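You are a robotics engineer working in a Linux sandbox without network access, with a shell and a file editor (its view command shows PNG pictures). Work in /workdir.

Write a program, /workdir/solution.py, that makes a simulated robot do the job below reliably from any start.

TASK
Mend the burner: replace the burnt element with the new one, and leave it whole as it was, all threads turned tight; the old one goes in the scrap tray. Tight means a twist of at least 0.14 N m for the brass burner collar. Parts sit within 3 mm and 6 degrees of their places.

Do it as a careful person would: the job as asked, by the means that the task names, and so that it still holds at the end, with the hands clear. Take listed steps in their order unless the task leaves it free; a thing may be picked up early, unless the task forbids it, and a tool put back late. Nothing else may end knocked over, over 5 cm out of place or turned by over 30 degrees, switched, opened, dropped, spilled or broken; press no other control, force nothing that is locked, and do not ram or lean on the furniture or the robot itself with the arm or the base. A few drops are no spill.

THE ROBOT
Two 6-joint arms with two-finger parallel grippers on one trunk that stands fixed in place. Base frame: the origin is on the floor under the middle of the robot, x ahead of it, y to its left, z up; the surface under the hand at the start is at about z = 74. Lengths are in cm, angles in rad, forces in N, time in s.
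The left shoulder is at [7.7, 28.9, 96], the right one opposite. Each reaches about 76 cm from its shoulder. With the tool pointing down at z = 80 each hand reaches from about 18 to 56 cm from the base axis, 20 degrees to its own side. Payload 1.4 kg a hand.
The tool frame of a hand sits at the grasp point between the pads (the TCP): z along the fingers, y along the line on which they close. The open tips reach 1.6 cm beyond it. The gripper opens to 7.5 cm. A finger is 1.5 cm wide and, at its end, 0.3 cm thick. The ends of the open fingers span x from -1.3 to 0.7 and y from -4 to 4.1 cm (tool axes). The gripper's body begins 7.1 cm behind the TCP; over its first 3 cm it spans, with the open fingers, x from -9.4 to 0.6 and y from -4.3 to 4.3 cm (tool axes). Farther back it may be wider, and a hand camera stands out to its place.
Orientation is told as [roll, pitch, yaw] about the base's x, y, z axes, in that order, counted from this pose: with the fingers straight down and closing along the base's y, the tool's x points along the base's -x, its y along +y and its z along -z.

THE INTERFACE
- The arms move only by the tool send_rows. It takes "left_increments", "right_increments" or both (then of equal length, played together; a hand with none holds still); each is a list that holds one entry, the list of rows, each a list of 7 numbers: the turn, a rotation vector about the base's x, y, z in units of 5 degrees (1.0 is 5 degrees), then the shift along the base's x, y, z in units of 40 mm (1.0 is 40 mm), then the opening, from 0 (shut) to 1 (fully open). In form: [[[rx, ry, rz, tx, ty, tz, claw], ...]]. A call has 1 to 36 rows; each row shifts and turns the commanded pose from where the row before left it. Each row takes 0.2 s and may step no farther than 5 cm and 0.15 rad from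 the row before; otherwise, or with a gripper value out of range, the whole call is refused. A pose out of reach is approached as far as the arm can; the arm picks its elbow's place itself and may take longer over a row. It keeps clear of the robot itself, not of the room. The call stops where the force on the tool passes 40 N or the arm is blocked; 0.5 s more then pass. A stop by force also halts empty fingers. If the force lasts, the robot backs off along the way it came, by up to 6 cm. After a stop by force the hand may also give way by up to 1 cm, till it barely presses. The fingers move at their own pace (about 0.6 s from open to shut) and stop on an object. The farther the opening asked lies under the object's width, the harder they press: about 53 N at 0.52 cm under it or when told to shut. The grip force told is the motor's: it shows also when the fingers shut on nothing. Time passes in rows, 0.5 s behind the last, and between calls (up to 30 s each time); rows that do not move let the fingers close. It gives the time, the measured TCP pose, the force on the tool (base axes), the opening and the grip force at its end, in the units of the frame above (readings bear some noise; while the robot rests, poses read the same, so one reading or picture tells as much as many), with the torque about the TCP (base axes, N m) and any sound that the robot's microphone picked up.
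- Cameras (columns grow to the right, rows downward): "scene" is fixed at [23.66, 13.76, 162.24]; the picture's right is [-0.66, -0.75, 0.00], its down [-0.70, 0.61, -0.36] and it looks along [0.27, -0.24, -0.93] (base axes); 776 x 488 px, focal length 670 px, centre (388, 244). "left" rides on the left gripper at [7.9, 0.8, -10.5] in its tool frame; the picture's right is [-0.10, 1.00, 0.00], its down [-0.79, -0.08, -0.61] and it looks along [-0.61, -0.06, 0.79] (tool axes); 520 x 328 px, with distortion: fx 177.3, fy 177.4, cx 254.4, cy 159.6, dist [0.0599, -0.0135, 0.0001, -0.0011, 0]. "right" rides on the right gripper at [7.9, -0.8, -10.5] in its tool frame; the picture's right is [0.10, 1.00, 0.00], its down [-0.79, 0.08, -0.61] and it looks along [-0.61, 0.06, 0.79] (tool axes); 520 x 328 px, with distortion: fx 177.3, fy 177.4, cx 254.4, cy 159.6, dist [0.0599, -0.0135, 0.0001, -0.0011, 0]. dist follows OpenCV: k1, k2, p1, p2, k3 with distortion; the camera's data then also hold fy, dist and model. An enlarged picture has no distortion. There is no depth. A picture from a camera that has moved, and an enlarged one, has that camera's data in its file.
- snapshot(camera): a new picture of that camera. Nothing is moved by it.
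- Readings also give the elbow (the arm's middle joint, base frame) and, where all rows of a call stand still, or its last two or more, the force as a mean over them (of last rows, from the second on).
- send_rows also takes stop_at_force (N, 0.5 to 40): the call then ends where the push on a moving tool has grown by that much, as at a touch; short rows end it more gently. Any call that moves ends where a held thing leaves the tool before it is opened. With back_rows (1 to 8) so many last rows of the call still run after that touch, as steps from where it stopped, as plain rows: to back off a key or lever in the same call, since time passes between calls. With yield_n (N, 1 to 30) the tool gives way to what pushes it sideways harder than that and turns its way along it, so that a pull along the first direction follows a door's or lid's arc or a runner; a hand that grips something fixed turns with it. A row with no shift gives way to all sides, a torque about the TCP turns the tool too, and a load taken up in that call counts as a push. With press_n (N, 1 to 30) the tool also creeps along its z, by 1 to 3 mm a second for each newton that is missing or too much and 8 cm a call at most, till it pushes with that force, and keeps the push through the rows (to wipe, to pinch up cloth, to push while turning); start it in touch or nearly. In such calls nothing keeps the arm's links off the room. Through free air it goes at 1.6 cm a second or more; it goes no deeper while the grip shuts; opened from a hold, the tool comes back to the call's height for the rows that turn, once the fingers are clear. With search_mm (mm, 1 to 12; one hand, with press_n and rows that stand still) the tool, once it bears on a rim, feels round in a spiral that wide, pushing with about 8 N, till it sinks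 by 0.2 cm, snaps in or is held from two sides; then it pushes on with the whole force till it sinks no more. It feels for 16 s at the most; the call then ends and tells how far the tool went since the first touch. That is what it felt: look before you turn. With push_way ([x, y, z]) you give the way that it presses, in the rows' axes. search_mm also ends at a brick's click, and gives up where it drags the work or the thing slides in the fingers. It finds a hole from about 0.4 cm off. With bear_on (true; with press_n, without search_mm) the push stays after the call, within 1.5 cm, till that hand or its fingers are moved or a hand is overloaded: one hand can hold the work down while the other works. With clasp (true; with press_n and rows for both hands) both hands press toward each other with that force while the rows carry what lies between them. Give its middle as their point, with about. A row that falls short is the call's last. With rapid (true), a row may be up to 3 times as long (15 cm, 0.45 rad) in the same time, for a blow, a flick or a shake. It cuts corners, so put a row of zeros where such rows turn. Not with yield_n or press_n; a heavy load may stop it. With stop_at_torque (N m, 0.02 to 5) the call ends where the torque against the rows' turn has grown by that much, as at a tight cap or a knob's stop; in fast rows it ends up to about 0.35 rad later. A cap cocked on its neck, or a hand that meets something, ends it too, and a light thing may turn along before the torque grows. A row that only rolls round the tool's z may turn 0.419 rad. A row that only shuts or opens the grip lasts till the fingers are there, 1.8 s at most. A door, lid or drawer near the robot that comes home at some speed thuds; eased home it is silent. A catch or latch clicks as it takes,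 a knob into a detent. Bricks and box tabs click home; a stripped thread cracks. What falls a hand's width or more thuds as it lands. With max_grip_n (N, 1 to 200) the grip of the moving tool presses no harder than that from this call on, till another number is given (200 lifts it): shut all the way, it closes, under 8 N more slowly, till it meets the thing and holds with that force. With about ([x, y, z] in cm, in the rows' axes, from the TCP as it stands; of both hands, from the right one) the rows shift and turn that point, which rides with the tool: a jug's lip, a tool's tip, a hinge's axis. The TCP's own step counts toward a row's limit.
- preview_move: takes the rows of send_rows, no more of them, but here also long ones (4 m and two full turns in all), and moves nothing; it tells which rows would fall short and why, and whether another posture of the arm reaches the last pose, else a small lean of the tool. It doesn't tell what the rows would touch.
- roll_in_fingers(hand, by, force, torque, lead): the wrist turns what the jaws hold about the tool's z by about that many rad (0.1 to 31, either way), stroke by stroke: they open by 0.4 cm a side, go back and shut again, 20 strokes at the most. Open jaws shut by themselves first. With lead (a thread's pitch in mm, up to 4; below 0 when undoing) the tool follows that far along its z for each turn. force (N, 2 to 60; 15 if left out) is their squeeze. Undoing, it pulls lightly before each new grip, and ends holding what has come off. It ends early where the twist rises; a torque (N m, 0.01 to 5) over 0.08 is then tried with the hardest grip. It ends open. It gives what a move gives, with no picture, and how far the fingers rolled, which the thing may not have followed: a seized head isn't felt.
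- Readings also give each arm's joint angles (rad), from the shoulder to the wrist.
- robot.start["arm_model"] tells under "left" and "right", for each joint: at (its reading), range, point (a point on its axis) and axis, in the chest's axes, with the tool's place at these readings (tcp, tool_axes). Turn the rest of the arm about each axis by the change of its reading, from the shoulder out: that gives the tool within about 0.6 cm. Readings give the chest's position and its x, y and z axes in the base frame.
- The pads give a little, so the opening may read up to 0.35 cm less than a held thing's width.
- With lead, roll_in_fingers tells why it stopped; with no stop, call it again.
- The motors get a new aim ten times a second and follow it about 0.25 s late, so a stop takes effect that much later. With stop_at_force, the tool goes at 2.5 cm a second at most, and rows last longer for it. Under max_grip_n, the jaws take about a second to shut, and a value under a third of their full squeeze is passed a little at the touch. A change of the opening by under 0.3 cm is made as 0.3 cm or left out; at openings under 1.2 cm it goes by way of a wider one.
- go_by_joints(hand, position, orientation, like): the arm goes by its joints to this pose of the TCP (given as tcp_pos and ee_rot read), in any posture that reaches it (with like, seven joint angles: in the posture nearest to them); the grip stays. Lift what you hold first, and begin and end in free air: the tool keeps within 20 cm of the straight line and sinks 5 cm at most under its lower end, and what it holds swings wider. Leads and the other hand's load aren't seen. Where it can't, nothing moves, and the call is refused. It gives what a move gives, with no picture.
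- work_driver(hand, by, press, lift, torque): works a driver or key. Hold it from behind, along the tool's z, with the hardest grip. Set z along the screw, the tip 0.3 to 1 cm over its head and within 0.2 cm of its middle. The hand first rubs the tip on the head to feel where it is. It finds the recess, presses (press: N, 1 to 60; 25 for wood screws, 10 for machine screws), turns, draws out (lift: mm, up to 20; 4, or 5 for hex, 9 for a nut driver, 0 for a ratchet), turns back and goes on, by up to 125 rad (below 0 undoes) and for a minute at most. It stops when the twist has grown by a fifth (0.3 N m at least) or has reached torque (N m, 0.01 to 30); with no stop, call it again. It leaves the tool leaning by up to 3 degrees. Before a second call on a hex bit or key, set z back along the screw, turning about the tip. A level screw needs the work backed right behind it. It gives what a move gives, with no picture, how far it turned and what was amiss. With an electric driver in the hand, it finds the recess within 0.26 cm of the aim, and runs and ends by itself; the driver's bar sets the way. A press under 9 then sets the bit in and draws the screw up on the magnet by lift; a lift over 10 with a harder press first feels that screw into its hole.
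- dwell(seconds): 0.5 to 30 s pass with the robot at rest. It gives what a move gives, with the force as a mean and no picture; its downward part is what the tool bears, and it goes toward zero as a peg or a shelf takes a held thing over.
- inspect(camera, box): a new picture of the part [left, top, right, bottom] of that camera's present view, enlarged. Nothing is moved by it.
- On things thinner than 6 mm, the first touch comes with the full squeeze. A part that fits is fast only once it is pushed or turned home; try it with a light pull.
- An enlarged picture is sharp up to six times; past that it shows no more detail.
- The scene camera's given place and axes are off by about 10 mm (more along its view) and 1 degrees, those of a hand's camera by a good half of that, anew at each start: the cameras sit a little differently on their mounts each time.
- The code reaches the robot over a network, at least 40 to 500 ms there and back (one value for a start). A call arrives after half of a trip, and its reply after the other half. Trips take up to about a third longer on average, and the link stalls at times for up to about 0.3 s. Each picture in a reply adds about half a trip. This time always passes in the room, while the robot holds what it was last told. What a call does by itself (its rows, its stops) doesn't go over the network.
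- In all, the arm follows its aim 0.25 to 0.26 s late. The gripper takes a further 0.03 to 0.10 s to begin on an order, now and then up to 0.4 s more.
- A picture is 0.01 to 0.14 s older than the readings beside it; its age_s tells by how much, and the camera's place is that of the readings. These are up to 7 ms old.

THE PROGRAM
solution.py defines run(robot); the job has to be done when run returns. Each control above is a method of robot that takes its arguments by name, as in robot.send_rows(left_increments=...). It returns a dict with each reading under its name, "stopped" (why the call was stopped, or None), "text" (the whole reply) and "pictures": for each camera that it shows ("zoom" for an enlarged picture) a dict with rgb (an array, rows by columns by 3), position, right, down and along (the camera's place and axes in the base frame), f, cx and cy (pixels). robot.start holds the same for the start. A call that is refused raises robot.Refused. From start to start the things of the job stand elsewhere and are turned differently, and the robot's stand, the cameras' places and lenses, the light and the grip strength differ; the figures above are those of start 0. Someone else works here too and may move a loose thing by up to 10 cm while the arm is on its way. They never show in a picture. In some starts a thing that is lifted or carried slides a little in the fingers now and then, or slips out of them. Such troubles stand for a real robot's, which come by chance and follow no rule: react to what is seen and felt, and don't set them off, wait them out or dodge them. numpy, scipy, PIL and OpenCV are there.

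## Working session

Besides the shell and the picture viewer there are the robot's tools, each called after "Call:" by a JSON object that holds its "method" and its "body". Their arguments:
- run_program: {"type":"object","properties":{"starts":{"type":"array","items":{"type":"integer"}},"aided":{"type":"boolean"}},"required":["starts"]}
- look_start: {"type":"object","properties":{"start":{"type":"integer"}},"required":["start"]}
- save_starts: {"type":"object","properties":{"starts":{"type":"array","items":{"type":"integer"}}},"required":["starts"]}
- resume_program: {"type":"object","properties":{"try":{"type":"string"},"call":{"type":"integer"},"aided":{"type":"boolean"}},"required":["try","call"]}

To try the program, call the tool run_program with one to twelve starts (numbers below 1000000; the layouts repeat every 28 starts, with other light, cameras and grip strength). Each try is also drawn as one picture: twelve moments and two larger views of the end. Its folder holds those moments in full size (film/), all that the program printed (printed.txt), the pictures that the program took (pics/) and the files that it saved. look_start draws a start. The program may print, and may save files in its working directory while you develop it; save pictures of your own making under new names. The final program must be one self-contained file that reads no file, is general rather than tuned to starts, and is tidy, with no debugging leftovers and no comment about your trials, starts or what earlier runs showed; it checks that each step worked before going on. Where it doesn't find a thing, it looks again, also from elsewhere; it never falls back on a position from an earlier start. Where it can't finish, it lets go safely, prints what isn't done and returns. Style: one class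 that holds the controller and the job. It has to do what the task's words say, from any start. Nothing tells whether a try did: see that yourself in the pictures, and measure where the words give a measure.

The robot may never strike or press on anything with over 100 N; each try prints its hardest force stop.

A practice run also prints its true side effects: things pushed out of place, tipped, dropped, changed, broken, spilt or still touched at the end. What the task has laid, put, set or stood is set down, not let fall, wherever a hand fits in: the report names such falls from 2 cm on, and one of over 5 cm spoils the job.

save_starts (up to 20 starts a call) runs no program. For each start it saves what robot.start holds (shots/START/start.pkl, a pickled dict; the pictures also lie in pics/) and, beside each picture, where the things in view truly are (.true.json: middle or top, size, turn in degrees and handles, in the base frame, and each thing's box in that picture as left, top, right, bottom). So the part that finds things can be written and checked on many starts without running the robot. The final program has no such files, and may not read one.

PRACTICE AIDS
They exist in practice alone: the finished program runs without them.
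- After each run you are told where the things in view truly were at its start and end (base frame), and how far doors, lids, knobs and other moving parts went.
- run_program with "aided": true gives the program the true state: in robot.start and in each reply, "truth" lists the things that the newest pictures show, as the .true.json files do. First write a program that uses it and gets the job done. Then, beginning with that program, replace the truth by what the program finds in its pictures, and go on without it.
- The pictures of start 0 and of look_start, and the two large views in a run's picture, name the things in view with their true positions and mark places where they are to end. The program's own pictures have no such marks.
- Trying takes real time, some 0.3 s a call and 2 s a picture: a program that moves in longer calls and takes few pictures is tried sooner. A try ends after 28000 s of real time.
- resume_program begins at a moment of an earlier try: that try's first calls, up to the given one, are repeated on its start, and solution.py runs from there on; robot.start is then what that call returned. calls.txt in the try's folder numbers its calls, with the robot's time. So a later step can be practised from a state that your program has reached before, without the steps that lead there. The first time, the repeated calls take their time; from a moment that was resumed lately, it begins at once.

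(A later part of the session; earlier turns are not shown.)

```bash
cd /workdir/src && cat b_geo.py
```

```text
# ---------------------------------------------------------------------------------------------- geometry

def rot(vector):
    """Rotation matrix of a rotation vector."""
    return cv2.Rodrigues(np.array(vector, float))[0]


def pose(turn=np.eye(3), place=(0, 0, 0)):
    """Pose of a rotation matrix and a position."""
    out = np.eye(4)
    out[:3, :3], out[:3, 3] = turn, place
    return out


def spin(angle):
    """A turn about z."""
    return pose(rot([0, 0, angle]))


def about(pivot, vector):
    """A turn by a rotation vector about a point."""
    turn = rot(vector)
    return pose(turn, pivot - turn @ pivot)


def attitude(heading, lean):
    """The tool's axes with the fingers leaning from straight down toward a heading."""
    return rot([0, 0, heading]) @ rot([0, np.pi - lean, 0])


def square_up(axes):
    """The rotation matrix nearest to three rounded axes."""
    u, _, v = np.linalg.svd(np.array(axes, float).T)
    return u @ v


def nudged(frame, step):
    """The pose turned about its own origin by step[:3] and shifted by step[3:]."""
    return pose(rot(step[:3]) @ frame[:3, :3], frame[:3, 3] + step[3:])


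def difference(a, b):
    """The step that nudges pose b onto pose a."""
    return np.r_[Rotation.from_matrix(a[:3, :3] @ b[:3, :3].T).as_rotvec(), a[:3, 3] - b[:3, 3]]


def apply(frame, points):
    return np.asarray(points, float) @ frame[:3, :3].T + frame[:3, 3]


def twists(axes, pivot):
    """The twists (columns) of unit turns about, and unit shifts along, three axes through a point."""
    return np.block([[axes, np.zeros((3, 3))], [np.cross(pivot, axes.T).T, axes]])


def tilt(frame):
    return np.arccos(np.clip(frame[2, 2], -1, 1))


def yaw(frame):
    return np.arctan2(frame[1, 0] - frame[0, 1], frame[0, 0] + frame[1, 1])


def apart(a, b):
    """The level distance between two poses."""
    return norm(a[:2, 3] - b[:2, 3])


def extent(name, frame):
    """The lowest and the highest z of a thing."""
    rims = np.vstack([profile(shape)[0] + (0, at[2, 3]) for shape, at in BODIES[name]])
    middle, swing = frame[2, 3] + rims[:, 1] * frame[2, 2], rims[:, 0] * np.sin(tilt(frame))
    return (middle - swing).min(), (middle + swing).max()


def middle_of(name, frame):
    return apply(frame, (0, 0, np.mean(extent(name, up(0)))))


def standing(name, frame):
    """The pose moved up or down till the thing touches the table."""
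    return up(TABLE_Z - extent(name, frame)[0]) @ frame


# ---------------------------------------------------------------------------------------------- vision

def to_pixels(pic, points):
    """Pixels of points in the camera's frame."""
    return points[..., :2] / np.maximum(points[..., 2:], 0.1) * pic["f"] + (pic["cx"] - 0.5, pic["cy"] - 0.5)


def to_rays(pic, pixels):
    flat = (np.asarray(pixels, float) - (pic["cx"] - 0.5, pic["cy"] - 0.5)) / pic["f"]
    return np.concatenate([flat, np.ones_like(flat[..., :1])], -1)


def sample(image, pixels):
    pixels = pixels.astype(np.float32)
    return cv2.remap(image, pixels[..., 0], pixels[..., 1], cv2.INTER_LINEAR, borderMode=cv2.BORDER_REPLICATE)


def tone(colours):
    """Light, redness and yellowness of colours, on a scale whose steps do not change with the lighting."""
    return np.log(np.asarray(colours, np.float32) + 12) @ np.float32([[0.3, 1, 0], [0.5, -1, 1], [0.2, 0, -1]])


def in_view(pic, pixels):
    """Which pixels lie in the picture and clear of the hand."""
    height, width = pic["hidden"].shape
    inside = (pixels > 3).all(-1) & (pixels < (width - 4, height - 4)).all(-1)
    inside[inside] = ~pic["hidden"][tuple(pixels[inside][:, ::-1].astype(int).T)]
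    return inside


def profile(shape):
    rows = SHAPES[shape]
    return np.array([row[:2] for row in rows], float), np.array([row[2] for row in rows[1:]], float)


def placed(bodies, frame):
    return [(shape, frame @ at) for shape, at in bodies]


def cast(bodies, rays):
    """Depth and colour of what each ray from the camera meets first."""
    depth = np.full(len(rays), np.inf)
    colour = np.tile(np.array(TABLE, float), (len(rays), 1))
    for shape, frame in bodies:
        corners, colours = profile(shape)
        eye, ways = inv(frame)[:3, 3], rays @ inv(frame)[:3, :3].T
        ball = norm(corners * (1.5 if shape in SQUARE else 1, 1), axis=1).max()
        near = np.flatnonzero(norm(np.cross(eye, ways), axis=1) < ball * norm(ways, axis=1))
        if not len(near):
            continue
        way, start, run = ways[near, None], corners[:-1], np.diff(corners, axis=0)
        length = norm(run, axis=1)
        a, b = run[:, 1] / length, -run[:, 0] / length
        k, m = a * start[:, 0] + b * (start[:, 1] - eye[2]), b * way[..., 2]
        with np.errstate(all="ignore"):
            if shape in SQUARE:
                t = np.array([(k - s * a * eye[i]) / (m + s * a * way[..., i]) for i in (0, 1) for s in (1, -1)])
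            else:
                qa = a * a * (way[..., :2] ** 2).sum(-1) - m * m
                qb = a * a * (way[..., :2] @ eye[:2]) + k * m
                root = np.sqrt(np.maximum(qb * qb - qa * (a * a * (eye[:2] @ eye[:2]) - k * k), 0))
                t = np.array([(-qb - root) / qa, (-qb + root) / qa])
            x, y, z = (eye[i] + t * way[..., i] for i in range(3))
            r = (np.maximum(abs(x), abs(y)) if shape in SQUARE else np.hypot(x, y)) - start[:, 0]
            z = z - start[:, 1]
            along = a * z - b * r
            hit = (abs(a * r + b * z) < 1e-3) & (along >= 0) & (along <= length) & (t > 0)
        t = np.where(hit, t, np.inf).min(0)
        first = t.min(1) < depth[near]
        depth[near[first]], colour[near[first]] = t.min(1)[first], colours[t.argmin(1)[first]]
    return depth, colour


def outline(shape, frame, spacing):
    """Points and tangents, in the camera's frame, of a solid's edges and silhouette."""
    corners, _ = profile(shape)
    eye = inv(frame)[:3, 3]
    points, tangents = [], []
    for r, z in corners[corners[:, 0] > 0]:
        if shape in SQUARE:
            s = np.linspace(-r, r, int(2 * r / spacing) + 3)[1:-1]
            for quarter in range(4):
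                turn = rot([0, 0, quarter * np.pi / 2])
                points.append(np.c_[s * 0 + r, s, s * 0 + z] @ turn.T)
                tangents.append(np.tile(turn[:, 1], (len(s), 1)))
        else:
            s = np.linspace(0, 2 * np.pi, max(int(2 * np.pi * r / spacing), 12), endpoint=False)
            points.append(np.c_[r * np.cos(s), r * np.sin(s), s * 0 + z])
            tangents.append(np.c_[-np.sin(s), np.cos(s), s * 0])
    for (r, z), (dr, dz) in zip(corners, np.diff(corners, axis=0)):
        if abs(dz) < 0.05:
            continue
        if shape in SQUARE:
            sides = product((1, -1), repeat=2)
        else:
            cosine = (r + dr / dz * (eye[2] - z)) / max(norm(eye[:2]), 1e-6)
            if abs(cosine) >= 1:
                continue
            angles = np.arctan2(eye[1], eye[0]) + np.arccos(cosine) * np.array([1, -1])
            sides = zip(np.cos(angles), np.sin(angles))
        count = int(np.hypot(dr, dz) / spacing * 1.3) + 1
        s = (np.arange(count) + 0.5) / count
        for x, y in sides:
            run = np.array([dr * x, dr * y, dz])
            points.append((r * x, r * y, z) + s[:, None] * run)
            tangents.append(np.tile(run / norm(run), (count, 1)))
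    return apply(frame, np.vstack(points)), np.vstack(tangents) @ frame[:3, :3].T


def drawn(pic, points, tangents):
    """Those edge points that lie in the picture, with their pixels and normals."""
    pixels = to_pixels(pic, points)
    along = to_pixels(pic, points + 0.01 * tangents) - pixels
    normals = along[:, ::-1] * (1, -1) / (norm(along, axis=1, keepdims=True) + 1e-9)
    keep = (points[:, 2] > 2) & in_view(pic, pixels)
    return points[keep], pixels[keep], normals[keep]


def solid_edges(pic, bodies, others=(), spacing=0.2):
    """A model of solids: for a pose it gives the visible edge points, their pixels, normals and colour steps."""
    def model(frame):
        scene = placed(bodies, frame)
        lines = [outline(shape, at, spacing) for shape, at in scene]
        points, pixels, normals = drawn(pic, *map(np.vstack, zip(*lines)))
        scene += others
        keep = cast(scene, to_rays(pic, pixels))[0] > points[:, 2] - 0.12
        points, pixels, normals = points[keep], pixels[keep], normals[keep]
        ahead, behind = (cast(scene, to_rays(pic, pixels + s * normals))[1] for s in (1, -1))
        keep = norm(ahead - behind, axis=1) > 20
        return points[keep], pixels[keep], normals[keep], (tone(ahead) - tone(behind))[keep]
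    return model


def finger_edges(pic, opening):
    """The same kind of model for the outline of the camera's own fingers."""
    points, tangents = [], []
    for side in (1, -1):
        line = (FINGER + (0, opening / 2, 0)) * (1, side, 1)
        for a, b in zip(line, line[1:]):
            count = int(np.clip(norm(b - a) / 0.1, 2, 10))
            points.extend(a + (np.arange(count)[:, None] + 0.5) / count * (b - a))
            tangents.extend([side * (a - b)] * count)

    def model(frame):
        shown = drawn(pic, apply(frame, points), tangents @ frame[:3, :3].T)
        return *shown, np.tile([1.0, 0, 0], (len(shown[0]), 1))
    return model


def edge_offsets(pic, pixels, normals, steps, reach):
    """How far along its normal each expected edge is seen (px), and how well it answers to its step (0 to 1)."""
    offsets = np.arange(-reach - 1.5, reach + 1.51, 0.5)
    line, along = pixels[:, None] + offsets[:, None] * normals[:, None], normals[:, None, ::-1] * (1.5, -1.5)
    strip = sum(sample(pic["soft"], line + s * along) for s in (-1, 0, 1)) / 3
    size = norm(strip[:, 5:-1] - strip[:, 1:-5], axis=2)
    change, offsets = tone(strip[:, 6:]) - tone(strip[:, :-6]), offsets[3:-3]
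    hue = norm(steps[:, 1:], axis=1, keepdims=True) + 1e-6
    by_hue = np.maximum(np.einsum("nkc,nc->nk", change[..., 1:], steps[:, 1:]), 0) / hue ** 2
    by_light = np.tanh(abs(change[..., 0]) / 0.08) * np.where(change[..., 0] * steps[:, :1] > 0, 1, 0.75)
    blend = 0.7 * np.minimum(hue / 0.5, 1)
    quality = (blend * np.tanh(by_hue / 0.3) + (1 - blend) * by_light) * np.tanh(size / 8)
    quality[:, 1:-1] *= (size[:, 1:-1] >= size[:, :-2]) & (size[:, 1:-1] > size[:, 2:])
    best = 1 + (quality * size ** 0.1 * np.exp(-0.5 * (offsets / reach) ** 2))[:, 1:-1].argmax(1)
    rows = np.arange(len(best))
    before, middle, after = (size[rows, best + i] for i in (-1, 0, 1))
    fine = np.clip(0.5 * (after - before) / np.maximum(2 * middle - before - after, 1e-6), -1, 1)
    return offsets[best] + 0.5 * fine, np.clip(quality[rows, best] * 1.6 - 0.3, 0, 1)


def edge_maps(pic, shrink):
    """How clearly warmth and light rise in each of 16 directions, near each pixel of the shrunk picture."""
    if shrink not in pic["maps"]:
        small, hidden = (cv2.resize(pic[key].astype(np.float32), None, fx=shrink, fy=shrink,
                                    interpolation=cv2.INTER_AREA) for key in ("soft", "hidden"))
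        tones, maps = tone(small), []
        for channel, faint in ((tones[..., 1] + tones[..., 2], 0.08), (tones[..., 0], 0.04)):
            dy, dx = np.gradient(channel)
            size = np.hypot(dx, dy) + 1e-6
            for angle in np.arange(16) * np.pi / 8:
                cosine = np.maximum(dx * float(np.cos(angle)) + dy * float(np.sin(angle)), 0) / size
                rise = size * size / (size * size + faint ** 2) * np.square(cosine * cosine * cosine)
                maps.append(np.where(hidden > 0, 0.3, 0.3 * rise + 0.7 * cv2.dilate(rise, None)))
        pic["maps"][shrink] = maps[:16], [np.maximum(maps[16 + i], 0.75 * maps[16 + (i + 8) % 16]) for i in range(16)]
    return pic["maps"][shrink]


def matches(pic, guess, model, spread):
    """The best few shifts of a guessed pose for laying its edges on the picture's: (score, pose) of each."""
    points, pixels, normals, steps = model(guess)
    if len(points) < 12:
        return []
    shrink = 0.5 ** (max(round(2 * np.log2(np.ptp(pixels, axis=0).max() / 70)), 0) / 2)
    warm, light = edge_maps(pic, shrink)
    middle = points.mean(0)
    slope = np.c_[np.eye(2), -middle[:2] / middle[2]] * pic["f"] * shrink / middle[2]
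    doubt = slope @ spread[3:, 3:] @ slope.T + np.eye(2)
    reach = np.minimum(2.5 * np.sqrt(np.diag(doubt)), 100).astype(int)
    shifts = np.stack(np.meshgrid(*(np.arange(-r, r + 1) for r in reach)), -1)
    score, every = 0, slice(None, None, len(points) // 200 + 1)
    for pixel, normal, step in zip(pixels[every], normals[every], steps[every]):
        way = round(np.arctan2(normal[1], normal[0]) * 8 / np.pi)
        blend = 0.7 * min(abs(step[1] + step[2]) / 0.5, 1)
        for maps, rise, weight in ((warm, step[1] + step[2], blend), (light, step[0], 1 - blend)):
            score += weight * cv2.getRectSubPix(maps[(way + 8 * (rise < 0)) % 16], tuple(2 * reach + 1),
                                                tuple((pixel + 0.5) * shrink - 0.5))
    score *= (1 - 0.02 * (shifts @ inv(doubt) * shifts).sum(-1)) / len(pixels[every])
    peaks = (score >= cv2.dilate(score, np.ones((5, 5)))) & (score > 0.8 * score.max())
    gain = spread[3:, 3:] @ slope.T @ inv(doubt)
    return [(score[peaks][i], pose(place=gain @ shifts[peaks][i]) @ guess) for i in np.argsort(-score[peaks])[:3]]


def refine(pic, frame, guess, model, spread):
    """Pull a model's edges onto the nearest like edges of the picture."""
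    firm = inv(spread)
    for wide in (0.05, 0.035, 0.02, 0.01, 0):
        points, pixels, normals, steps = model(frame)
        if len(points) < 12:
            return Fit(0.0, guess, None)
        span = np.ptp(pixels, axis=0).max()
        reach = np.clip(round(wide * span), 3, 12)
        seen, clear = edge_offsets(pic, pixels, normals, steps, reach)
        pull = np.c_[normals, -(normals * points[:, :2]).sum(1) / points[:, 2]] * pic["f"] / points[:, 2:]
        slope = np.c_[np.cross(points - frame[:3, 3], pull), pull]
        step, back = np.zeros(6), difference(guess, frame)
        for width in reach * np.array([1.0, 0.7, 0.5, 0.4, 0.3]):
            weight = clear / (1 + ((seen - slope @ step) / width) ** 2) ** 2 / EDGE_NOISE ** 2
            info = slope.T @ (slope * weight[:, None])
            step = np.linalg.solve(info + firm, slope.T @ (weight * seen) + firm @ back)
        frame = nudged(frame, step)
    return Fit(float(np.mean(clear * (abs(seen - slope @ step) < min(0.6 + 0.005 * span, 1.8)))), frame, info)


def fit(pic, guesses, model, spread):
    """The best fit of a model to a picture, from guessed poses (camera's frame) with the covariance spread."""
    starts = [(score, frame, guess) for guess in guesses for score, frame in matches(pic, guess, model, spread)]
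    starts.sort(key=lambda start: -start[0])
    fits = [refine(pic, frame, guess, model, spread) for _, frame, guess in starts[:3 + len(guesses) // 8]]
    return max(fits, key=lambda found: found.share, default=Fit(0.0, guesses[0], None))
```

```bash
cd /workdir/src && cat c_ctl.py
```

```text
class Mender:
    """The controller and the job. Its methods act on self.hand, the hand that is at work."""

    def __init__(self, robot):
        self.robot = robot
        self.now = robot.start
        self.arms = robot.start["arm_model"]
        self.lenses = robot.start["pictures"]
        self.chest = pose(square_up(robot.start["chest axes"]), robot.start["chest position"])
        self.hand = "right"
        self.claw = {hand: 1.0 for hand in SIDE}
        self.errors = np.zeros(2 * len(ARM_SD))
        self.cov = np.diag(np.r_[ARM_SD, ARM_SD, np.ones(6)] ** 2)
        self.calibrated = set()
        self.place = {}  # poses of the things on the table
        self.stack = {name: up(PARTS[name].seat) for name in ("old", "guard", "collar", "dome")}  # in the burner
        self.load = None  # the part in the hand
        self.held = None  # its pose in the frame of the hand's camera

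    # ------------------------------------------------------------------------------------------ the arm

    def call(self, control, **arguments):
        reply = getattr(self.robot, control)(**arguments)
        if "clock" in reply:
            before = self.reading()
            self.now = reply
            self.forget(difference(self.reading(), before))
        return reply

    def read(self, name):
        return np.array(self.now[f"{self.hand}_{name}"], float)

    def reading(self):
        """The tool's pose as the motors tell it."""
        return pose(Rotation.from_euler("xyz", self.read("ee_rot")).as_matrix() @ attitude(0, 0), self.read("tcp_pos"))

    def shoulder(self, hand=None):
        return apply(self.chest, self.arms[hand or self.hand]["point"][0])

    def bearing(self, point, hand=None):
        way = point[:2] - self.shoulder(hand)[:2]
        return np.arctan2(way[1], way[0])

    def chain(self, hand, joints):
        """The joints' axes and pivots, and the tool's pose, at these angles."""
        arm, frame, axes, pivots = self.arms[hand], self.chest, [], []
        for axis, pivot, angle in zip(np.array(arm["axis"]), np.array(arm["point"]), joints - arm["at"]):
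            axes.append(frame[:3, :3] @ axis)
            pivots.append(apply(frame, pivot))
            frame = frame @ about(pivot, axis * angle)
        return np.array(axes), np.array(pivots), frame @ pose(square_up(arm["tool_axes"]), arm["tcp"])

    def solve(self, hand, target):
        """Joint angles for a tool pose, well inside their ranges, and whether they reach it."""
        low, high = np.array(self.arms[hand]["range"]).T
        margin = np.array([0.1, 0.1, 0, 0.25, 0.05, 0.3, 0.15])
        joints = np.array([self.bearing(target[:3, 3], hand), 0.5, 0, 1.7, 0.5, 1.57, 0])
        weight = np.array([20, 20, 20, 1, 1, 1])
        for _ in range(20):
            axes, pivots, tool = self.chain(hand, joints)
            miss = difference(target, tool) * weight
            if norm(miss) < 0.05:
                return joints, True
            slope = np.r_[axes.T, np.cross(axes, tool[:3, 3] - pivots).T] * weight[:, None]
            step = np.linalg.solve(slope.T @ slope + 0.5 * np.eye(7), slope.T @ miss)
            joints = np.clip(joints + step * min(1, 0.5 / abs(step).max()), low + margin, high - margin)
        return joints, False

    def true_tool(self, joints, reading):
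        """Where the tool truly is at a reading, and its twist for each of the arm's errors."""
        errors = self.errors[SLOT[self.hand]]
        axes, pivots, _ = self.chain(self.hand, joints)
        links = [((pivots[1] + pivots[3]) / 2, 1.2, 1), ((pivots[3] + pivots[4]) / 2, 1.0, 3),
                 ((pivots[4] + pivots[5]) / 2, 0.45, 4), (pivots[6], 0.4, 5),
                 ((2 * pivots[6] + reading[:3, 3]) / 3, 0.8, 6)]
        load = sum((np.arange(7) <= last) * (np.cross(middle - pivots, [0, 0, -0.098 * mass]) * axes).sum(1)
                   for middle, mass, last in links)
        factors = np.array([np.ones(7), load, joints - self.arms[self.hand]["at"], np.ones(7)])
        bent = np.eye(4)
        for axis, pivot, angle in zip(axes, pivots, (factors * errors[JOINTS].reshape(4, 7)).sum(0)):
            bent = bent @ about(pivot, axis * angle)
        stand = pose(place=errors[STAND][3:]) @ about(pivots[0], errors[STAND][:3])
        tool = nudged(stand @ bent @ reading, errors[DRIFT])
        return tool, np.c_[np.tile(np.r_[axes.T, np.cross(pivots, axes).T], 4) * factors.ravel(),
                           twists(np.eye(3), pivots[0]), twists(np.eye(3), tool[:3, 3])]

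    def tool(self):
        return self.true_tool(self.read("joint angles"), self.reading())[0]

    def mount(self):
        """The camera's pose in the tool's frame."""
        s = SIDE[self.hand]
        axes = square_up([(-0.1 * s, 1, 0), (-0.79, -0.08 * s, -0.61), (-0.61, -0.06 * s, 0.79)])
        return nudged(pose(axes, (7.9, 0.8 * s, -10.5)), self.errors[SLOT[self.hand]][MOUNT])

    def camera(self):
        return self.tool() @ self.mount()

    def as_read(self, target):
        """The reading at which the tool truly is at the target."""
        goal = target
        for _ in range(2):
            goal = goal @ inv(self.true_tool(self.solve(self.hand, goal)[0], goal)[0]) @ target
        return goal

    def send(self, steps, rest=1, **options):
        """Play steps of the tool, then rows at rest. False if the robot stopped on the way."""
        rows = [[*map(float, np.r_[np.degrees(step[:3]) / 5, step[3:] / 4]), self.claw[self.hand]]
                for step in np.vstack([*steps, np.zeros((rest, 6))])]
        for first in range(0, len(rows), 36):
            reply = self.call("send_rows", **{f"{self.hand}_increments": [rows[first:first + 36]]}, **options)
            self.check_hold()
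            if reply["stopped"]:
                return False
        return True

    def move(self, *targets, pace=2.5, swing=0.12, **options):
        """Take the tool through true poses, by at most pace cm and swing rad a row."""
        last, steps = self.reading(), []
        for goal in map(self.as_read, targets):
            way = difference(goal, last)
            count = int(max(norm(way[3:]) / pace, norm(way[:3]) / swing)) + 1
            steps += [way / count] * count
            last = goal
        return self.send(steps, **options)

    def settle(self, target, **options):
        """Move to a pose, and take up what the soft joints leave of the way."""
        for _ in range(3):
            miss = difference(target, self.tool())
            if norm(miss[3:]) < 0.1 and norm(miss[:3]) < 0.015:
                break
            if not self.move(target, **options):
                raise Mishap(f"the hand was stopped: {self.now['stopped']}")

    def rise(self, height, pace=0.5, **options):
        count = int(abs(height) / pace) + 1
        return self.send([(0, 0, 0, 0, 0, height / count)] * count, **options)

    def fingers(self, width, **options):
        self.claw[self.hand] = float(np.clip(width / 7.5, 0, 1))
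        self.send([], rest=2, **options)

    def check_hold(self):
        """Notice a part that has left the fingers."""
        if self.load and self.read("opening") < 0.5:
            name, self.place[self.load], self.load = self.load, self.where(self.load), None
            raise Mishap(f"the {PARTS[name].title} slipped out of the fingers")

    # ------------------------------------------------------------------------------------------ calibration

    def forget(self, step):
        """What was learnt of play and drift holds only near the pose where it was seen."""
        way = norm(step[3:]) + 15 * norm(step[:3])
        keep, slot = np.ones(len(self.cov)), SLOT[self.hand]
        keep[slot][PLAY], keep[slot][DRIFT] = np.exp(-way / 0.3), np.exp(-way / 12)
        self.errors[slot] *= keep[slot]
        self.cov *= np.outer(keep, keep)
        self.cov[slot, slot] += np.diag((1 - keep[slot] ** 2) * ARM_SD ** 2)

    def expected(self, what):
        """The pose of the burner or the fingers in the camera's frame, and its slope to the filter's state."""
        tool, arm = self.true_tool(self.read("joint angles"), self.reading())
        camera = tool @ self.mount()
        thing = self.place[what] if what == "burner" else tool
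        slope = np.zeros((6, len(self.cov)))
        slope[:, SLOT[self.hand]] = -np.c_[arm * (what == "burner"), twists(tool[:3, :3], camera[:3, 3])]
        slope[3:] += np.cross(slope[:3].T, thing[:3, 3]).T
        slope[:, SLOT["burner"]] = np.eye(6) * (what == "burner")
        return inv(camera) @ thing, np.kron(np.eye(2), camera[:3, :3].T) @ slope

    def sight(self, pic, what, model):
        """Correct the filter by a picture of the burner or of the fingers. False if they are not seen."""
        guess, slope = self.expected(what)
        spread = slope @ self.cov @ slope.T + np.diag([0.001] * 3 + [0.01] * 3) ** 2
        share, seen, info = fit(pic, [guess], model, spread)
        if share < 0.45:
            return False
        for _ in range(2):
            step = self.cov @ slope.T @ np.linalg.solve(spread, difference(seen, self.expected(what)[0]))
            self.errors += step[:len(self.errors)]
            if "burner" in self.place:
                self.place["burner"] = nudged(self.place["burner"], step[SLOT["burner"]])
        self.cov -= self.cov @ slope.T @ np.linalg.solve(info @ spread + np.eye(6), info) @ slope @ self.cov
        self.cov = (self.cov + self.cov.T) / 2
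        return True

    def assume_burner(self, frame):
        """Start the filter's burner afresh at a roughly known pose."""
        slot = SLOT["burner"]
        self.place["burner"] = pose(rot([0, 0, yaw(frame)]), (*frame[:2, 3], TABLE_Z))
        self.cov[slot], self.cov[:, slot] = 0, 0
        self.cov[slot, slot] = np.diag([0.002, 0.002, 0.1, 2, 2, 0.03]) ** 2

    def calibrate(self):
        """Look at the fingers and at the burner from several postures."""
        views = [(0, 0.4, 6, 21, 7.5), (-1, 0.3, 0, 20, 4.5), (1, 0.3, 0, 20, 2), (0, 0.7, 6, 20, 6),
                 (0, 0.3, 0, 19, 7.5)]
        for heading, lean, back, height, opening in views:
            burner = self.place["burner"][:3, 3]
            frame = pose(rot([0, 0, self.bearing(burner)]), burner)
            options = [frame @ pose(attitude(heading * share, lean), (shift - back, 0, height))
                       for share in (1, 0.5) for shift in (0, 4, -4, 8, -8, -14)]
            target = next((option for option in options if self.can_reach(self.hand, option)), None)
            if target is not None:
                self.claw[self.hand] = opening / 7.5
                self.travel(target)
                pic = self.shoot(self.tool()[:3, 3], 4.5)
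                pic["hidden"][:] = False
                self.sight(pic, "fingers", finger_edges(pic, self.read("opening")))
                if not self.observe("burner"):
                    self.find("burner")
        self.calibrated.add(self.hand)

    def use(self, hand):
        """Put a hand to work, with the other one out of its way."""
        if hand != self.hand:
            self.withdraw()
            self.hand = hand
        if hand not in self.calibrated:
            self.calibrate()

    def withdraw(self):
        self.travel(pose(attitude(0, 0.3), (32, 32 * SIDE[self.hand], TABLE_Z + 30)))

    # ------------------------------------------------------------------------------------------ looking

    def where(self, name):
        if name == self.load:
            return self.camera() @ self.held
        return self.place["burner"] @ self.stack[name] if name in self.stack else self.place[name]

    def things(self):
        return [*self.place, *(self.stack if "burner" in self.place else []), *([self.load] if self.load else [])]

    def solids(self, pic, without):
        """All known solids, in the camera's frame, but those of some things."""
        return [body for name in self.things() if name not in without
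                for body in placed(BODIES[name], inv(pic["pose"]) @ self.where(name))]

    def shoot(self, point, half):
        """An enlarged picture from the hand of what lies within half cm of a point."""
        lens = self.lenses[self.hand]
        size = np.array(lens["rgb"].shape[1::-1])
        local = apply(inv(self.camera()), point)
        flat = np.clip(local[:2] / max(local[2], 3), -1.4, 1.4)
        bulge = np.polyval([lens["dist"][1], lens["dist"][0], 1], flat @ flat)
        span = size * np.clip(half / max(local[2], 3) * lens["f"] / size[1], 1 / 12, 0.498)
        middle = np.clip(flat * bulge * lens["f"] + (lens["cx"], lens["cy"]), span, size - span)
        return self.picture([int(value) for value in (*(middle - span), *(middle + span))])

    def picture(self, box):
        """A part of the hand camera's view, with the camera's true pose and a mask of the hand."""
        pic = dict(self.call("inspect", camera=self.hand, box=box)["pictures"]["zoom"], pose=self.camera(), maps={})
        pic["soft"] = cv2.GaussianBlur(pic["rgb"].astype(np.float32), (0, 0), 0.7)
        finger = np.array([(0.7, 0, 1.6), (0.7, 0.3, 1.6), (-0.8, 0, 1.6), (0.7, 2.7, -6), (0.7, 0, -6),
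                           (-5, 0, -2.4), (-8, 0, -6)]) + (0, self.read("opening") / 2, 0)
        hidden = np.zeros(pic["rgb"].shape[:2], np.uint8)
        for corners in (finger, finger * (1, -1, 1), list(product((0.7, -9), (5, -5), (-5.8, -13)))):
            pixels = to_pixels(pic, apply(inv(self.mount()), corners))
            cv2.fillConvexPoly(hidden, cv2.convexHull(pixels.astype(np.int32)), 1)
        pic["hidden"] = cv2.dilate(hidden, None, iterations=int(pic["f"] * 0.012) + 1) > 0
        return pic

    def measure(self, pic, name, guess, doubt):
        """A thing's pose and the share of its edges seen; doubt is that of the guess, in turn and shift."""
        axes = np.kron(np.eye(2), pic["pose"][:3, :3])
        model = solid_edges(pic, BODIES[name], self.solids(pic, [name]))
        share, seen, _ = fit(pic, [inv(pic["pose"]) @ guess], model, axes.T @ np.diag(doubt) ** 2 @ axes)
        return pic["pose"] @ seen, share

    def observe(self, name):
        """Measure anew where a thing is, from where the hand stands. False if it is not about there."""
        frame = self.where(name)
        if name == "burner":
            top = self.stack_top()
            pic = self.shoot(apply(frame, (0, 0, top / 2)), 3 + top / 2)
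            bodies = BODIES[name] + [body for part, at in self.stack.items() for body in placed(BODIES[part], at)]
            model = solid_edges(pic, bodies, self.solids(pic, [name, *self.stack]), 0.25)
            for doubt in (0.03, 1.5):
                self.cov[SLOT[name], SLOT[name]] += np.diag([0, 0, doubt / 10, doubt, doubt, 0]) ** 2
                if self.sight(pic, name, model):
                    return True
            return False
        pic = self.shoot(middle_of(name, frame), 9 if name == "tray" else 2 + PARTS[name].height / 2)
        if name == self.load:
            doubts = [(0.04, 0.04, 0.001, 0.15, 0.15, 0.15), (0.2, 0.2, 0.001, 0.5, 0.5, 0.5)]
        elif name in self.stack:
            doubts = [(0.03, 0.03, 0.001, 0.08, 0.08, 0.4)]
        else:
            doubts = [(0.02, 0.02, 0.1 if name == "tray" or tilt(frame) > 0.3 else 0.001, 1, 1, 0.3)]
        for doubt in doubts:
            seen, share = self.measure(pic, name, frame, doubt)
            if share > 0.4:
                self.record(name, seen)
                return True
        return False

    def record(self, name, frame):
        if name == self.load:
            self.held = inv(self.camera()) @ frame
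        elif name in self.stack:
            self.stack[name] = inv(self.place["burner"]) @ frame
        else:
            self.place[name] = frame

    # ------------------------------------------------------------------------------------------ planning

    def stack_top(self, without=None):
        return max([6.2] + [extent(name, at)[1] for name, at in self.stack.items() if name != without])

    def obstacles(self, without=None):
        """Upright cylinders round the known things: x, y, radius and top."""
        burner = self.place.get("burner")
        steps = [] if burner is None else [(7.8, 1.7), (5.2, 5), (3, self.stack_top(without))]
        found = [(*burner[:2, 3], radius, TABLE_Z + top) for radius, top in steps]
        found += [(*middle_of(name, frame)[:2], 7.5 if name == "tray" else 3.2, extent(name, frame)[1])
                  for name, frame in self.place.items() if name not in ("burner", without)]
        return np.reshape(found, (-1, 4))

    def is_clear(self, tool, obstacles):
        """Whether the hand, behind its finger tips, keeps off the table and the obstacles."""
        points, room = apply(tool, HULL[:, :3]), HULL[:, 3:]
        inside = norm(points[:, None, :2] - obstacles[:, :2], axis=2) < obstacles[:, 2] + room
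        low = points[:, 2:] - room
        return low.min() > TABLE_Z and not (inside & (low < obstacles[:, 3])).any()

    def can_reach(self, hand, tool):
        """Whether the arm reaches a pose without meeting the robot's trunk."""
        points = apply(tool, HULL[:, :3])
        at_trunk = (points[:, 0] - HULL[:, 3] < 17.5) & (abs(points[:, 1]) < 43)
        return not at_trunk.any() and norm(tool[:3, 3] - self.shoulder(hand)) < 74 and self.solve(hand, tool)[1]

    def travel(self, target):
        """Go up, over what stands in the way along an arc round the shoulder, and down to a pose."""
        pivot = pose(place=(*self.shoulder()[:2], 0))
        start = self.tool()
        first, last = self.bearing(start[:3, 3]), self.bearing(target[:3, 3])
        near, far = spin(-first) @ inv(pivot) @ start, spin(-last) @ inv(pivot) @ target
        path = [pivot @ spin(first + s * (last - first)) @ nudged(near, s * difference(far, near))
                for s in np.linspace(0, 1, 3 + int(apart(start, target) / 4))]
        obstacles = self.obstacles()
        hang = start[2, 3] - extent(self.load, self.where(self.load))[0] if self.load else 2
        level = TABLE_Z + hang + 4
        for frame in path:
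            below = norm(obstacles[:, :2] - frame[:2, 3], axis=1) < obstacles[:, 2] + 5.5
            level = max([level, *(obstacles[below, 3] + hang + 1.5)])
            while not self.is_clear(up(level - 1 - frame[2, 3]) @ frame, obstacles):
                level += 1
        if not self.move(*[up(max(level - frame[2, 3], 0)) @ frame for frame in path], pace=2 if self.load else 3):
            raise Mishap(f"the hand was stopped: {self.now['stopped']}")
        if norm(difference(target, self.tool())) > 0.5 and not self.move(target, pace=1.5):
            raise Mishap(f"the hand was stopped: {self.now['stopped']}")
```

```bash
cd /workdir/src && cat dev.py x1.py; cat sh.py off.py o1.py smoke.py
```

```text
# ================= development only
import pickle, builtins, traceback, time as _time
def print(*a, **k):
    with open('out.txt','a') as f: builtins.print(*a,file=f)
TRUE={'burner':'incense burner','new':'new element','old':'burnt element','guard':'clay guard ring','ring':'clay guard ring','dish':'steel incense dish','collar':'brass burner collar','dome':'pierced copper dome','tray':'scrap tray','block':'spares block'}
HALF={'burner':3.1,'new':1.2,'old':1.2,'guard':.85,'ring':.85,'dish':.75,'collar':2.55,'dome':2.9,'tray':1.1,'block':.85}
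np.set_printoptions(suppress=True,linewidth=200)
_fit=fit
def fit(pic,guess,model,spread):
    out=_fit(pic,guess,model,spread)
    b=Dev.me
    if b is not None and b.log:
        pts,px,nr,st=model(out.frame)
        if len(pts)>3:
            seen,clear=edge_offsets(pic,px,nr,st,3)
            b.log[-1].setdefault('fits',[]).append(dict(pixels=px.astype(np.float32),ok=(clear>.2)&(abs(seen)<1.2),share=out.share,F=out.frame,guess=guess,spread=spread))
        b.share=out.share
    return out
class Dev(Mender):
    me=None; SKIP=('robot','log','states','now','lenses','arms')
    def __init__(s,robot,resume=None):
        Dev.me=s; s.log=[]; s.states={}; s.calls=0; s.tr={}; s.share=0; s.fresh=set()
        if resume:
            D=pickle.load(open(f'/workdir/runs/{resume[0]}/log.pkl','rb')); s.__dict__.update(pickle.loads(D['states'][resume[1]])); s.lenses=D['lenses']; s.arms=D['arms']
            s.robot=robot; s.now=robot.start if 'clock' in robot.start else s.lastnow; s.calls=resume[1]
        else: super().__init__(robot)
        s.note(robot.start)
    def note(s,r):
        if r.get('truth') and r.get('pictures'): s.fresh=set()
        for o in r.get('truth') or []:
            if 'centre' in o: s.tr[o['name']]=o; s.fresh.add(o['name'])
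    def keep(s):
        s.lastnow={k:v for k,v in s.now.items() if k not in('pictures','truth','arm_model')}
        s.states[s.calls]=pickle.dumps({k:v for k,v in s.__dict__.items() if k not in s.SKIP and k not in getattr(s,'BIG',())})
    def call(s,control,**k):
        s.keep(); s.calls+=1
        r=super().call(control,**k); s.note(r)
        if 'clock' in r:
            extra=[l for l in r['text'].split('\n') if not l.startswith(('clock','left_','right_','chest','left joints','right joints'))]
            if extra or r['stopped']: print('  !!',s.calls,r['stopped'],extra)
        return r
    def picture(s,*a,**k):
        pic=super().picture(*a,**k)
        import inspect
        st=[f.function for f in inspect.stack(0)[1:8] if f.function!='shoot']
        s.log.append(dict(call=s.calls,hand=s.hand,tag='/'.join(list(dict.fromkeys(st))[:3]),pic={k:v for k,v in pic.items() if k not in('tone','rgb','hidden')},jpg=cv2.imencode('.jpg',pic['rgb'],[1,96,7,0x111111])[1],hidden=cv2.imencode('.png',pic['hidden'].astype(np.uint8))[1],
            truth={n:s.tr[n] for n in s.fresh},tool=s.tool(),things={n:s.where(n) for n in s.things()},load=s.load,stack=dict(s.stack),opening=float(s.read('opening')),joints=s.read('joint angles'),reading=s.reading()))
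        return pic
    def err(s,name):
        o=s.tr.get(TRUE[name])
        if o is None or TRUE[name] not in s.fresh or name not in s.things(): return ''
        F=s.where(name); return 'true %s t%d y%d err %s'%(o['centre'],o['tilt'],o['yaw'],(apply(F,(0,0,HALF[name]))-o['centre']).round(2))
    def observe(s,name,*a,**k):
        ok=super().observe(name,*a,**k); F=s.where(name); s.log[-1]['name']=name
        print('   obs',s.calls,name,'H' if name==s.load else 'S' if name in s.stack else '','%.2f'%s.share,'' if ok else 'FAIL',F[:3,3].round(2),'t%.1f y%.0f'%(np.degrees(tilt(F)),np.degrees(yaw(F))),s.err(name))
        return ok
    def show(s,tag=''):
        h=s.hand; r=s.now; print(tag,s.calls,r['clock'],h[0],s.tool()[:3,3].round(2),'F',r.get(h+'_mean force',r[h+'_ft_force']),'M',r[h+'_moment'],'op',r[h+'_opening'],r[h+'_grip_force'])
    def dump(s):
        s.keep(); pickle.dump(dict(log=s.log,states=s.states,tr=s.tr,lenses=s.lenses,arms=s.arms),open('log.pkl','wb'))
RESUME=None
def run(robot):
    b=Dev(robot,RESUME); t=_time.time(); c=_time.process_time()
    try: job(b)
    except Exception: print(traceback.format_exc()); raise
    finally: b.dump(); print('END calls',b.calls,'clock',b.now['clock'],'real %.0f cpu %.0f'%(_time.time()-t,_time.process_time()-c))
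def grip(name,heading,lean):
    p=PARTS[name]; x=.3*lean; d=(p.sink-(.7-x)*np.sin(lean))/np.cos(lean)
    return pose(attitude(heading,lean),(0,0,p.hold))@pose(place=(-x,0,d-1.6))
def truth(b,n):
    o=b.tr[TRUE[n]]; return pose(rot([0,0,np.radians(o['yaw'])]),[*o['centre'][:2],74])
def G(b,n,dh=0):
    F=b.where(n); return pose(place=F[:3,3])@grip(n,b.bearing(F[:3,3])+dh,PARTS[n].lean)
def approach(b,n,dh=0):
    b.claw[b.hand]=min(1,(PARTS[n].width+1.8)/7.5); w='burner' if n in b.stack else n
    b.travel(up(5)@G(b,n,dh)); b.observe(w); b.move(G(b,n,dh),pace=1); b.observe(w); b.settle(G(b,n,dh))
def close(b,n):
    b.fingers(0,max_grip_n=PARTS[n].force); b.show('grip '+n)
    F=b.where(n); b.stack.pop(n,None); b.place.pop(n,None); b.load=n; b.record(n,F); b.observe(n)
def lift(b,n):
    b.rise(max(3,b.stack_top()-PARTS[n].seat+1) if apart(b.where(n),b.place['burner'])<2 else 3,rest=3); b.show('lift'); b.observe(n)
def T(b,goal): return goal@inv(b.where(b.load))@b.tool()
def press(b,depth,lag=.4):
    z=b.tool()[2,3]
    for i in range(int((depth+lag)/.25)+2):
        b.rise(-.25,rest=2); z-=.25; b.show(' down lag %.2f'%(b.tool()[2,3]-z))
        if b.tool()[2,3]-z>lag: break
    b.observe(b.load)
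def release(b,stack=False):
    n=b.load; F=b.where(n); b.load=None
    if stack: b.stack[n]=0
    b.record(n,F); b.fingers(PARTS[n].width+1.8); b.observe(n); b.rise(5,pace=1.5); b.observe(n)
def park(b,xy,z=0):
    n=b.load; p=np.array([*xy,74+z]); F=b.where(n); goal=pose(rot([0,0,yaw(F)+b.bearing(p)-b.bearing(F[:3,3])]),p)
    b.travel(T(b,up(2)@goal)); b.observe(n); b.move(T(b,up(.6)@goal)); press(b,1); release(b)
def servo(b,turn,entry):
    n=b.load; goal=lambda z: pose(rot([0,0,turn]),b.place['burner'][:3,3]+(0,0,z))
    b.travel(T(b,goal(entry+2.5)))
    for z in (1.2,.6,.3):
        b.observe('burner'); b.observe(n); print(' miss',difference(b.where(n),goal(entry)).round(3)); b.move(T(b,goal(entry+z)),pace=.5)
    b.observe('burner'); b.observe(n); print(' miss',difference(b.where(n),goal(entry)).round(3))
def stroke(b,by,dz=0,**k):
    c=b.place['burner'][:3,3]; t=b.tool(); n=int(abs(by)/.21)+1
    return b.move(*[up(dz+.25*a/6.283)@about(c,(0,0,a))@t for a in np.linspace(0,by,n+1)[1:]],**k)
def swing(b,a,to):
    b.fingers(7.3); b.move(*[G(b,'collar',h) for h in np.linspace(a,to,7)[1:]],swing=.14); b.settle(G(b,'collar',to)); b.fingers(0,max_grip_n=35)
def job(b):
    b.assume_burner(truth(b,'burner')); b.place['tray']=truth(b,'tray'); b.place['new']=truth(b,'new')
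    b.hand='left'; b.use('right')
    approach(b,'dome'); close(b,'dome'); lift(b,'dome'); park(b,(47,-26))
    approach(b,'collar',0); a=0
    for k in range(16):
        swing(b,a,-.8); a=.8
        if k==0:
            for i in range(8): stroke(b,.07); b.show('  loosen %.1f'%np.degrees(b.read('ee_rot')[2]))
            stroke(b,1.04)
        else: stroke(b,1.6)
        b.stack['collar']=up(.064)@b.stack['collar']; b.show('stroke %d'%k)
        if k%3==0: b.observe('burner'); b.observe('collar')
        if k>=11:
            z=b.tool()[2,3]; b.rise(.5,rest=2); b.show('pull %.2f'%(b.tool()[2,3]-z))
            if b.tool()[2,3]-z>.25: break
            b.rise(-.5)
    close(b,'collar'); lift(b,'collar'); stroke(b,-.8); park(b,(38.5,-26))
    approach(b,'guard'); close(b,'guard'); lift(b,'guard'); park(b,(52,-2))
    approach(b,'old'); close(b,'old'); lift(b,'old'); park(b,b.place['tray'][:2,3],.4)
    approach(b,'new',-.5); close(b,'new'); lift(b,'new'); print('MARK',b.calls)
import pickle,glob,sys,cv2,numpy as np
sys.path.append('/workdir/dev'); from common import save,tile
def load(run): return pickle.load(open(glob.glob(f'/workdir/runs/{run}'+('' if 'start' in run else '*')+'/log.pkl')[0],'rb'))
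def picture(l):
    p=dict(l['pic']); p['rgb']=cv2.imdecode(l['jpg'],1); p['hidden']=cv2.imdecode(l['hidden'],0)>0; p['maps']={}; p['soft']=cv2.GaussianBlur(p['rgb'].astype(np.float32),(0,0),.7); return p
def draw(l,n,fits=None,text=''):
    rgb=cv2.imdecode(l['jpg'],1); z=1560/n/rgb.shape[1]; im=cv2.resize(rgb,None,fx=z,fy=z,interpolation=cv2.INTER_AREA if z<1 else cv2.INTER_CUBIC)
    fits=l.get('fits',[]) if fits is None else fits; sh=''
    for d in sorted(fits,key=lambda d:-d['share'])[:1]:
        sh='%.2f'%d['share']
        for p,ok in zip(d['pixels'],d['ok']): cv2.circle(im,tuple(int(v) for v in (p+.5)*z),int(z>.55),(0,255,0) if ok else (255,0,255),-1)
    if l['hand']!='scene': im=np.ascontiguousarray(im[::-1,::-1])
    cv2.putText(im,'%d %s %s %s'%(l['call'],l.get('name',l['tag'][:10]),sh,text),(5,16),0,.5,(0,255,255),2); return im
if __name__=='__main__':
    run,sel=sys.argv[1:3]; n=int(sys.argv[3]) if len(sys.argv)>3 else 4
    L=load(run)['log']
    if '-' in sel: a,b=map(int,sel.split('-')); L=[l for l in L if a<=l['call']<=b]
    elif sel[0].isdigit(): L=[l for l in L if str(l['call']) in sel.split(',')]
    else: L=[l for l in L if any(k==l.get('name') or k in l['tag'] for k in sel.split(','))]
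    save('a.png',tile([draw(l,n,[] if len(sys.argv)>4 else None) for l in L],min(n,len(L))))
from sh import *
import time
for f in sorted(glob.glob('/workdir/src/[a-k]_*.py'))[:0]: pass
exec(compile(''.join(open(f).read() for f in sorted(glob.glob('/workdir/src/[a-k]_*.py'))),'/workdir/solution.py','exec'))
np.set_printoptions(suppress=True,linewidth=200)
TRUE={'burner':'incense burner','new':'new element','old':'burnt element','guard':'clay guard ring','ring':'clay guard ring','dish':'steel incense dish','collar':'brass burner collar','dome':'pierced copper dome','tray':'scrap tray','block':'spares block'}
HALF={'burner':3.1,'new':1.2,'old':1.2,'guard':.85,'ring':.85,'dish':.75,'collar':2.55,'dome':2.9,'tray':1.1,'block':.85}
def marks(pic,model,out):
    pts,px,nr,st=model(out.frame)
    if len(px)<3: return []
    seen,clear=edge_offsets(pic,px,nr,st,3)
    return [dict(pixels=px,ok=(clear>.2)&(abs(seen)<1.2),share=out.share)]
def setup(l,name):
    pic=picture(l); C=pic['pose']; T=l['things']
    group=[name]+(list(l['stack']) if name=='burner' else [])
    bodies=BODIES[name]+[b for n in group[1:] for b in placed(BODIES[n],l['stack'][n])]
    return pic,solid_edges(pic,bodies,[b for n in T if n not in group for b in placed(BODIES[n],inv(C)@T[n])],.25 if name=='burner' else .2)
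def spread_of(pic,doubt):
    axes=np.kron(np.eye(2),pic['pose'][:3,:3]); return axes.T@np.diag(doubt)**2@axes
from off import *
rng=np.random.default_rng(0)
L=[l for l in load('015')['log'] if l.get('name') and (l['name']!='burner' or l['call'] in(4,45,161,186,210))]+[l for s in(28,36,37,38,47,48,49,51) for l in load(f'017_start{s}')['log'] if l.get('name')]
ims=[];t=time.time();n=0
for l in L:
    name=l['name']; pic,model=setup(l,name); outs=[]
    doubt=np.array([.05,.05,.05,1,1,.6]) if name=='new' else np.array([.05,.05,.03,.5,.5,.3])
    for k in range(4):
        g=nudged(l['things'][name],rng.normal(size=6)*doubt*.5); outs.append(fit(pic,[inv(pic['pose'])@g],model,spread_of(pic,doubt))); n+=1
    best=max(outs,key=lambda o:o.share); worst=min(outs,key=lambda o:o.share); W=pic['pose']@best.frame; o=l['truth'].get(TRUE[name])
    sp=max(norm(o.frame[:3,3]-best.frame[:3,3]) for o in outs)
    if name=='new' or sp>.06 or worst.share<.55:
        print(l['call'],name,'%.2f %.2f spread %.2f tilt %.1f'%(best.share,worst.share,sp,np.degrees(tilt(W))),o and (o['tilt'],(apply(W,(0,0,HALF[name]))-o['centre']).round(2)))
    if sp>.06 or worst.share<.55: ims.append(draw(l,4,marks(pic,model,worst)))
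print((time.time()-t)/n,len(L)); save('a.png',tile(ims[:16],4))
import sys,os; sys.path.append('/workdir/dev'); import common
exec(open('/workdir/solution.py').read()); os.chdir('/tmp'); open('out.txt','w')
class R:
    start=dict(common.start(8),truth=list(common.truth(8).values()))
    def send_rows(s,**k): return dict(s.start,stopped=None,text='clock')
    def inspect(s,camera,box): return dict(pictures={'zoom':s.start['pictures'][camera]})
run(R()); os.system('tail -3 out.txt')
```

View /workdir/start0/pics/000_scene.png

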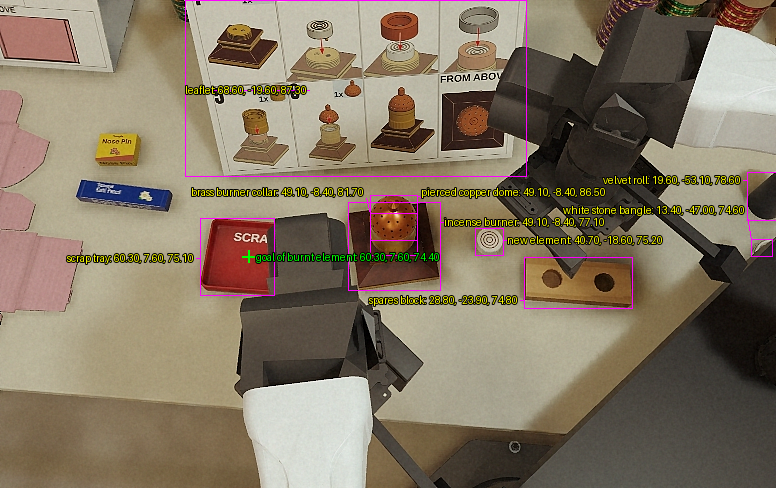

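```bash
cd /workdir/src && sed -i "s/if k not in('tone','rgb','hidden')}/if k not in('tone','rgb','hidden','soft','maps')}/" dev.py && time python o1.py; cat /workdir/dev/common.py; ls /workdir/runs /workdir/shots
```

```text
168 collar 0.89 0.77 spread 0.11 tilt 1.5 (2, array([0.36, 0.66, 0.02]))
179 collar 0.79 0.54 spread 0.12 tilt 0.5 (0, array([0.67, 0.37, 0.01]))
181 collar 0.71 0.69 spread 0.08 tilt 1.1 (0, array([ 0.71,  0.4 , -0.01]))
233 new 0.87 0.87 spread 0.02 tilt 0.9 (0, array([ 0.74, -0.06, -0.05]))
235 new 0.80 0.80 spread 0.01 tilt 0.8 (0, array([ 0.73, -0.1 ,  0.04]))
240 new 0.26 0.22 spread 0.89 tilt 4.7 (30, array([ 0.35, -0.13, -0.28]))
242 new 0.24 0.23 spread 1.08 tilt 2.4 (30, array([ 1.01, -0.92, -0.01]))
18 new 0.84 0.83 spread 0.06 tilt 2.6 (0, array([0.32, 1.07, 0.35]))
20 new 0.86 0.27 spread 0.41 tilt 3.2 (0, array([0.09, 0.82, 0.55]))
18 new 0.83 0.82 spread 0.02 tilt 1.4 (0, array([ 0.39, -0.4 , -0.09]))
18 new 0.93 0.92 spread 0.05 tilt 3.0 (0, array([0.82, 0.27, 0.09]))
20 new 0.08 0.05 spread 0.89 tilt 1.9 (90, array([-0.01,  9.91,  0.7 ]))
19 new 0.25 0.10 spread 1.59 tilt 1.8 (0, array([ 1.65, -2.14,  0.39]))
21 new 0.46 0.20 spread 0.46 tilt 1.9 (0, array([ 0.81, -2.04,  1.38]))
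18 new 0.95 0.94 spread 0.03 tilt 1.3 (0, array([ 0.92, -0.09, -0.13]))
20 new 0.86 0.85 spread 0.02 tilt 1.4 (0, array([ 1.09, -0.88,  0.05]))
18 new 0.94 0.34 spread 0.69 tilt 3.6 (0, array([ 0.89, -0.87,  0.48]))
20 new 0.85 0.23 spread 0.42 tilt 3.7 (0, array([ 0.4 , -1.25,  0.71]))
19 new 0.93 0.92 spread 0.01 tilt 6.3 (0, array([-1.64, -1.51, -0.38]))
18 new 0.96 0.96 spread 0.07 tilt 1.4 (0, array([ 1.34, -0.5 , -0.41]))
20 new 0.89 0.88 spread 0.04 tilt 1.4 (0, array([ 1.41, -0.33, -0.11]))
0.10177932932691754 53
import json,pickle,numpy as np,cv2
def truth(s):
    seen={}
    for c in ['scene','left','right']:
        t=json.load(open(f'/workdir/shots/{s}/pics/000_{c}.true.json'))['things']
        for o in t:
            if 'centre' in o: seen.setdefault(o['name'],o)
    return seen
def start(s): return pickle.load(open(f'/workdir/shots/{s}/start.pkl','rb'))
def save(name,rgb): cv2.imwrite('/workdir/view/'+name,cv2.cvtColor(np.ascontiguousarray(rgb),cv2.COLOR_RGB2BGR))
def tile(ims,n):
    h=max(i.shape[0] for i in ims); w=max(i.shape[1] for i in ims)
    ims=[np.pad(i,((0,h-i.shape[0]),(0,w-i.shape[1]),(0,0))) for i in ims]
    while len(ims)%n: ims.append(np.zeros_like(ims[0]))
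    return np.vstack([np.hstack(ims[i:i+n]) for i in range(0,len(ims),n)])
def camR(p): return np.array([p['right'],p['down'],p['along']],float).T
def project(p,X,R=None,t=None):
    R=camR(p) if R is None else R; t=np.array(p['position']) if t is None else t
    c=(np.atleast_2d(X)-t)@R
    x=c[:,0]/c[:,2]; y=c[:,1]/c[:,2]
    if 'dist' in p:
        k1,k2,p1,p2,k3=p['dist']; r2=x*x+y*y; k=1+k1*r2+k2*r2*r2+k3*r2**3
        x,y=x*k+2*p1*x*y+p2*(r2+2*x*x),y*k+p1*(r2+2*y*y)+2*p2*x*y
    return np.c_[p['f']*x+p['cx'],p.get('fy',p['f'])*y+p['cy']]
/workdir/runs:
003_start3
004_start3
005_start3
005_start6
006_start15
007_start8
008_start3
009_start3
010_start3
011_start3
012_start3
013_start3
014_start3
015_start3
017_start28
017_start36
017_start37
017_start38
017_start47
017_start48
017_start49
017_start51

/workdir/shots:
0
1
10
11
12
13
14
15
16
17
18
19
2
20
21
22
23
24
25
26
27
3
4
5
6
7
8
9
real	0m22.651s
user	0m22.306s
sys	0m0.361s
```

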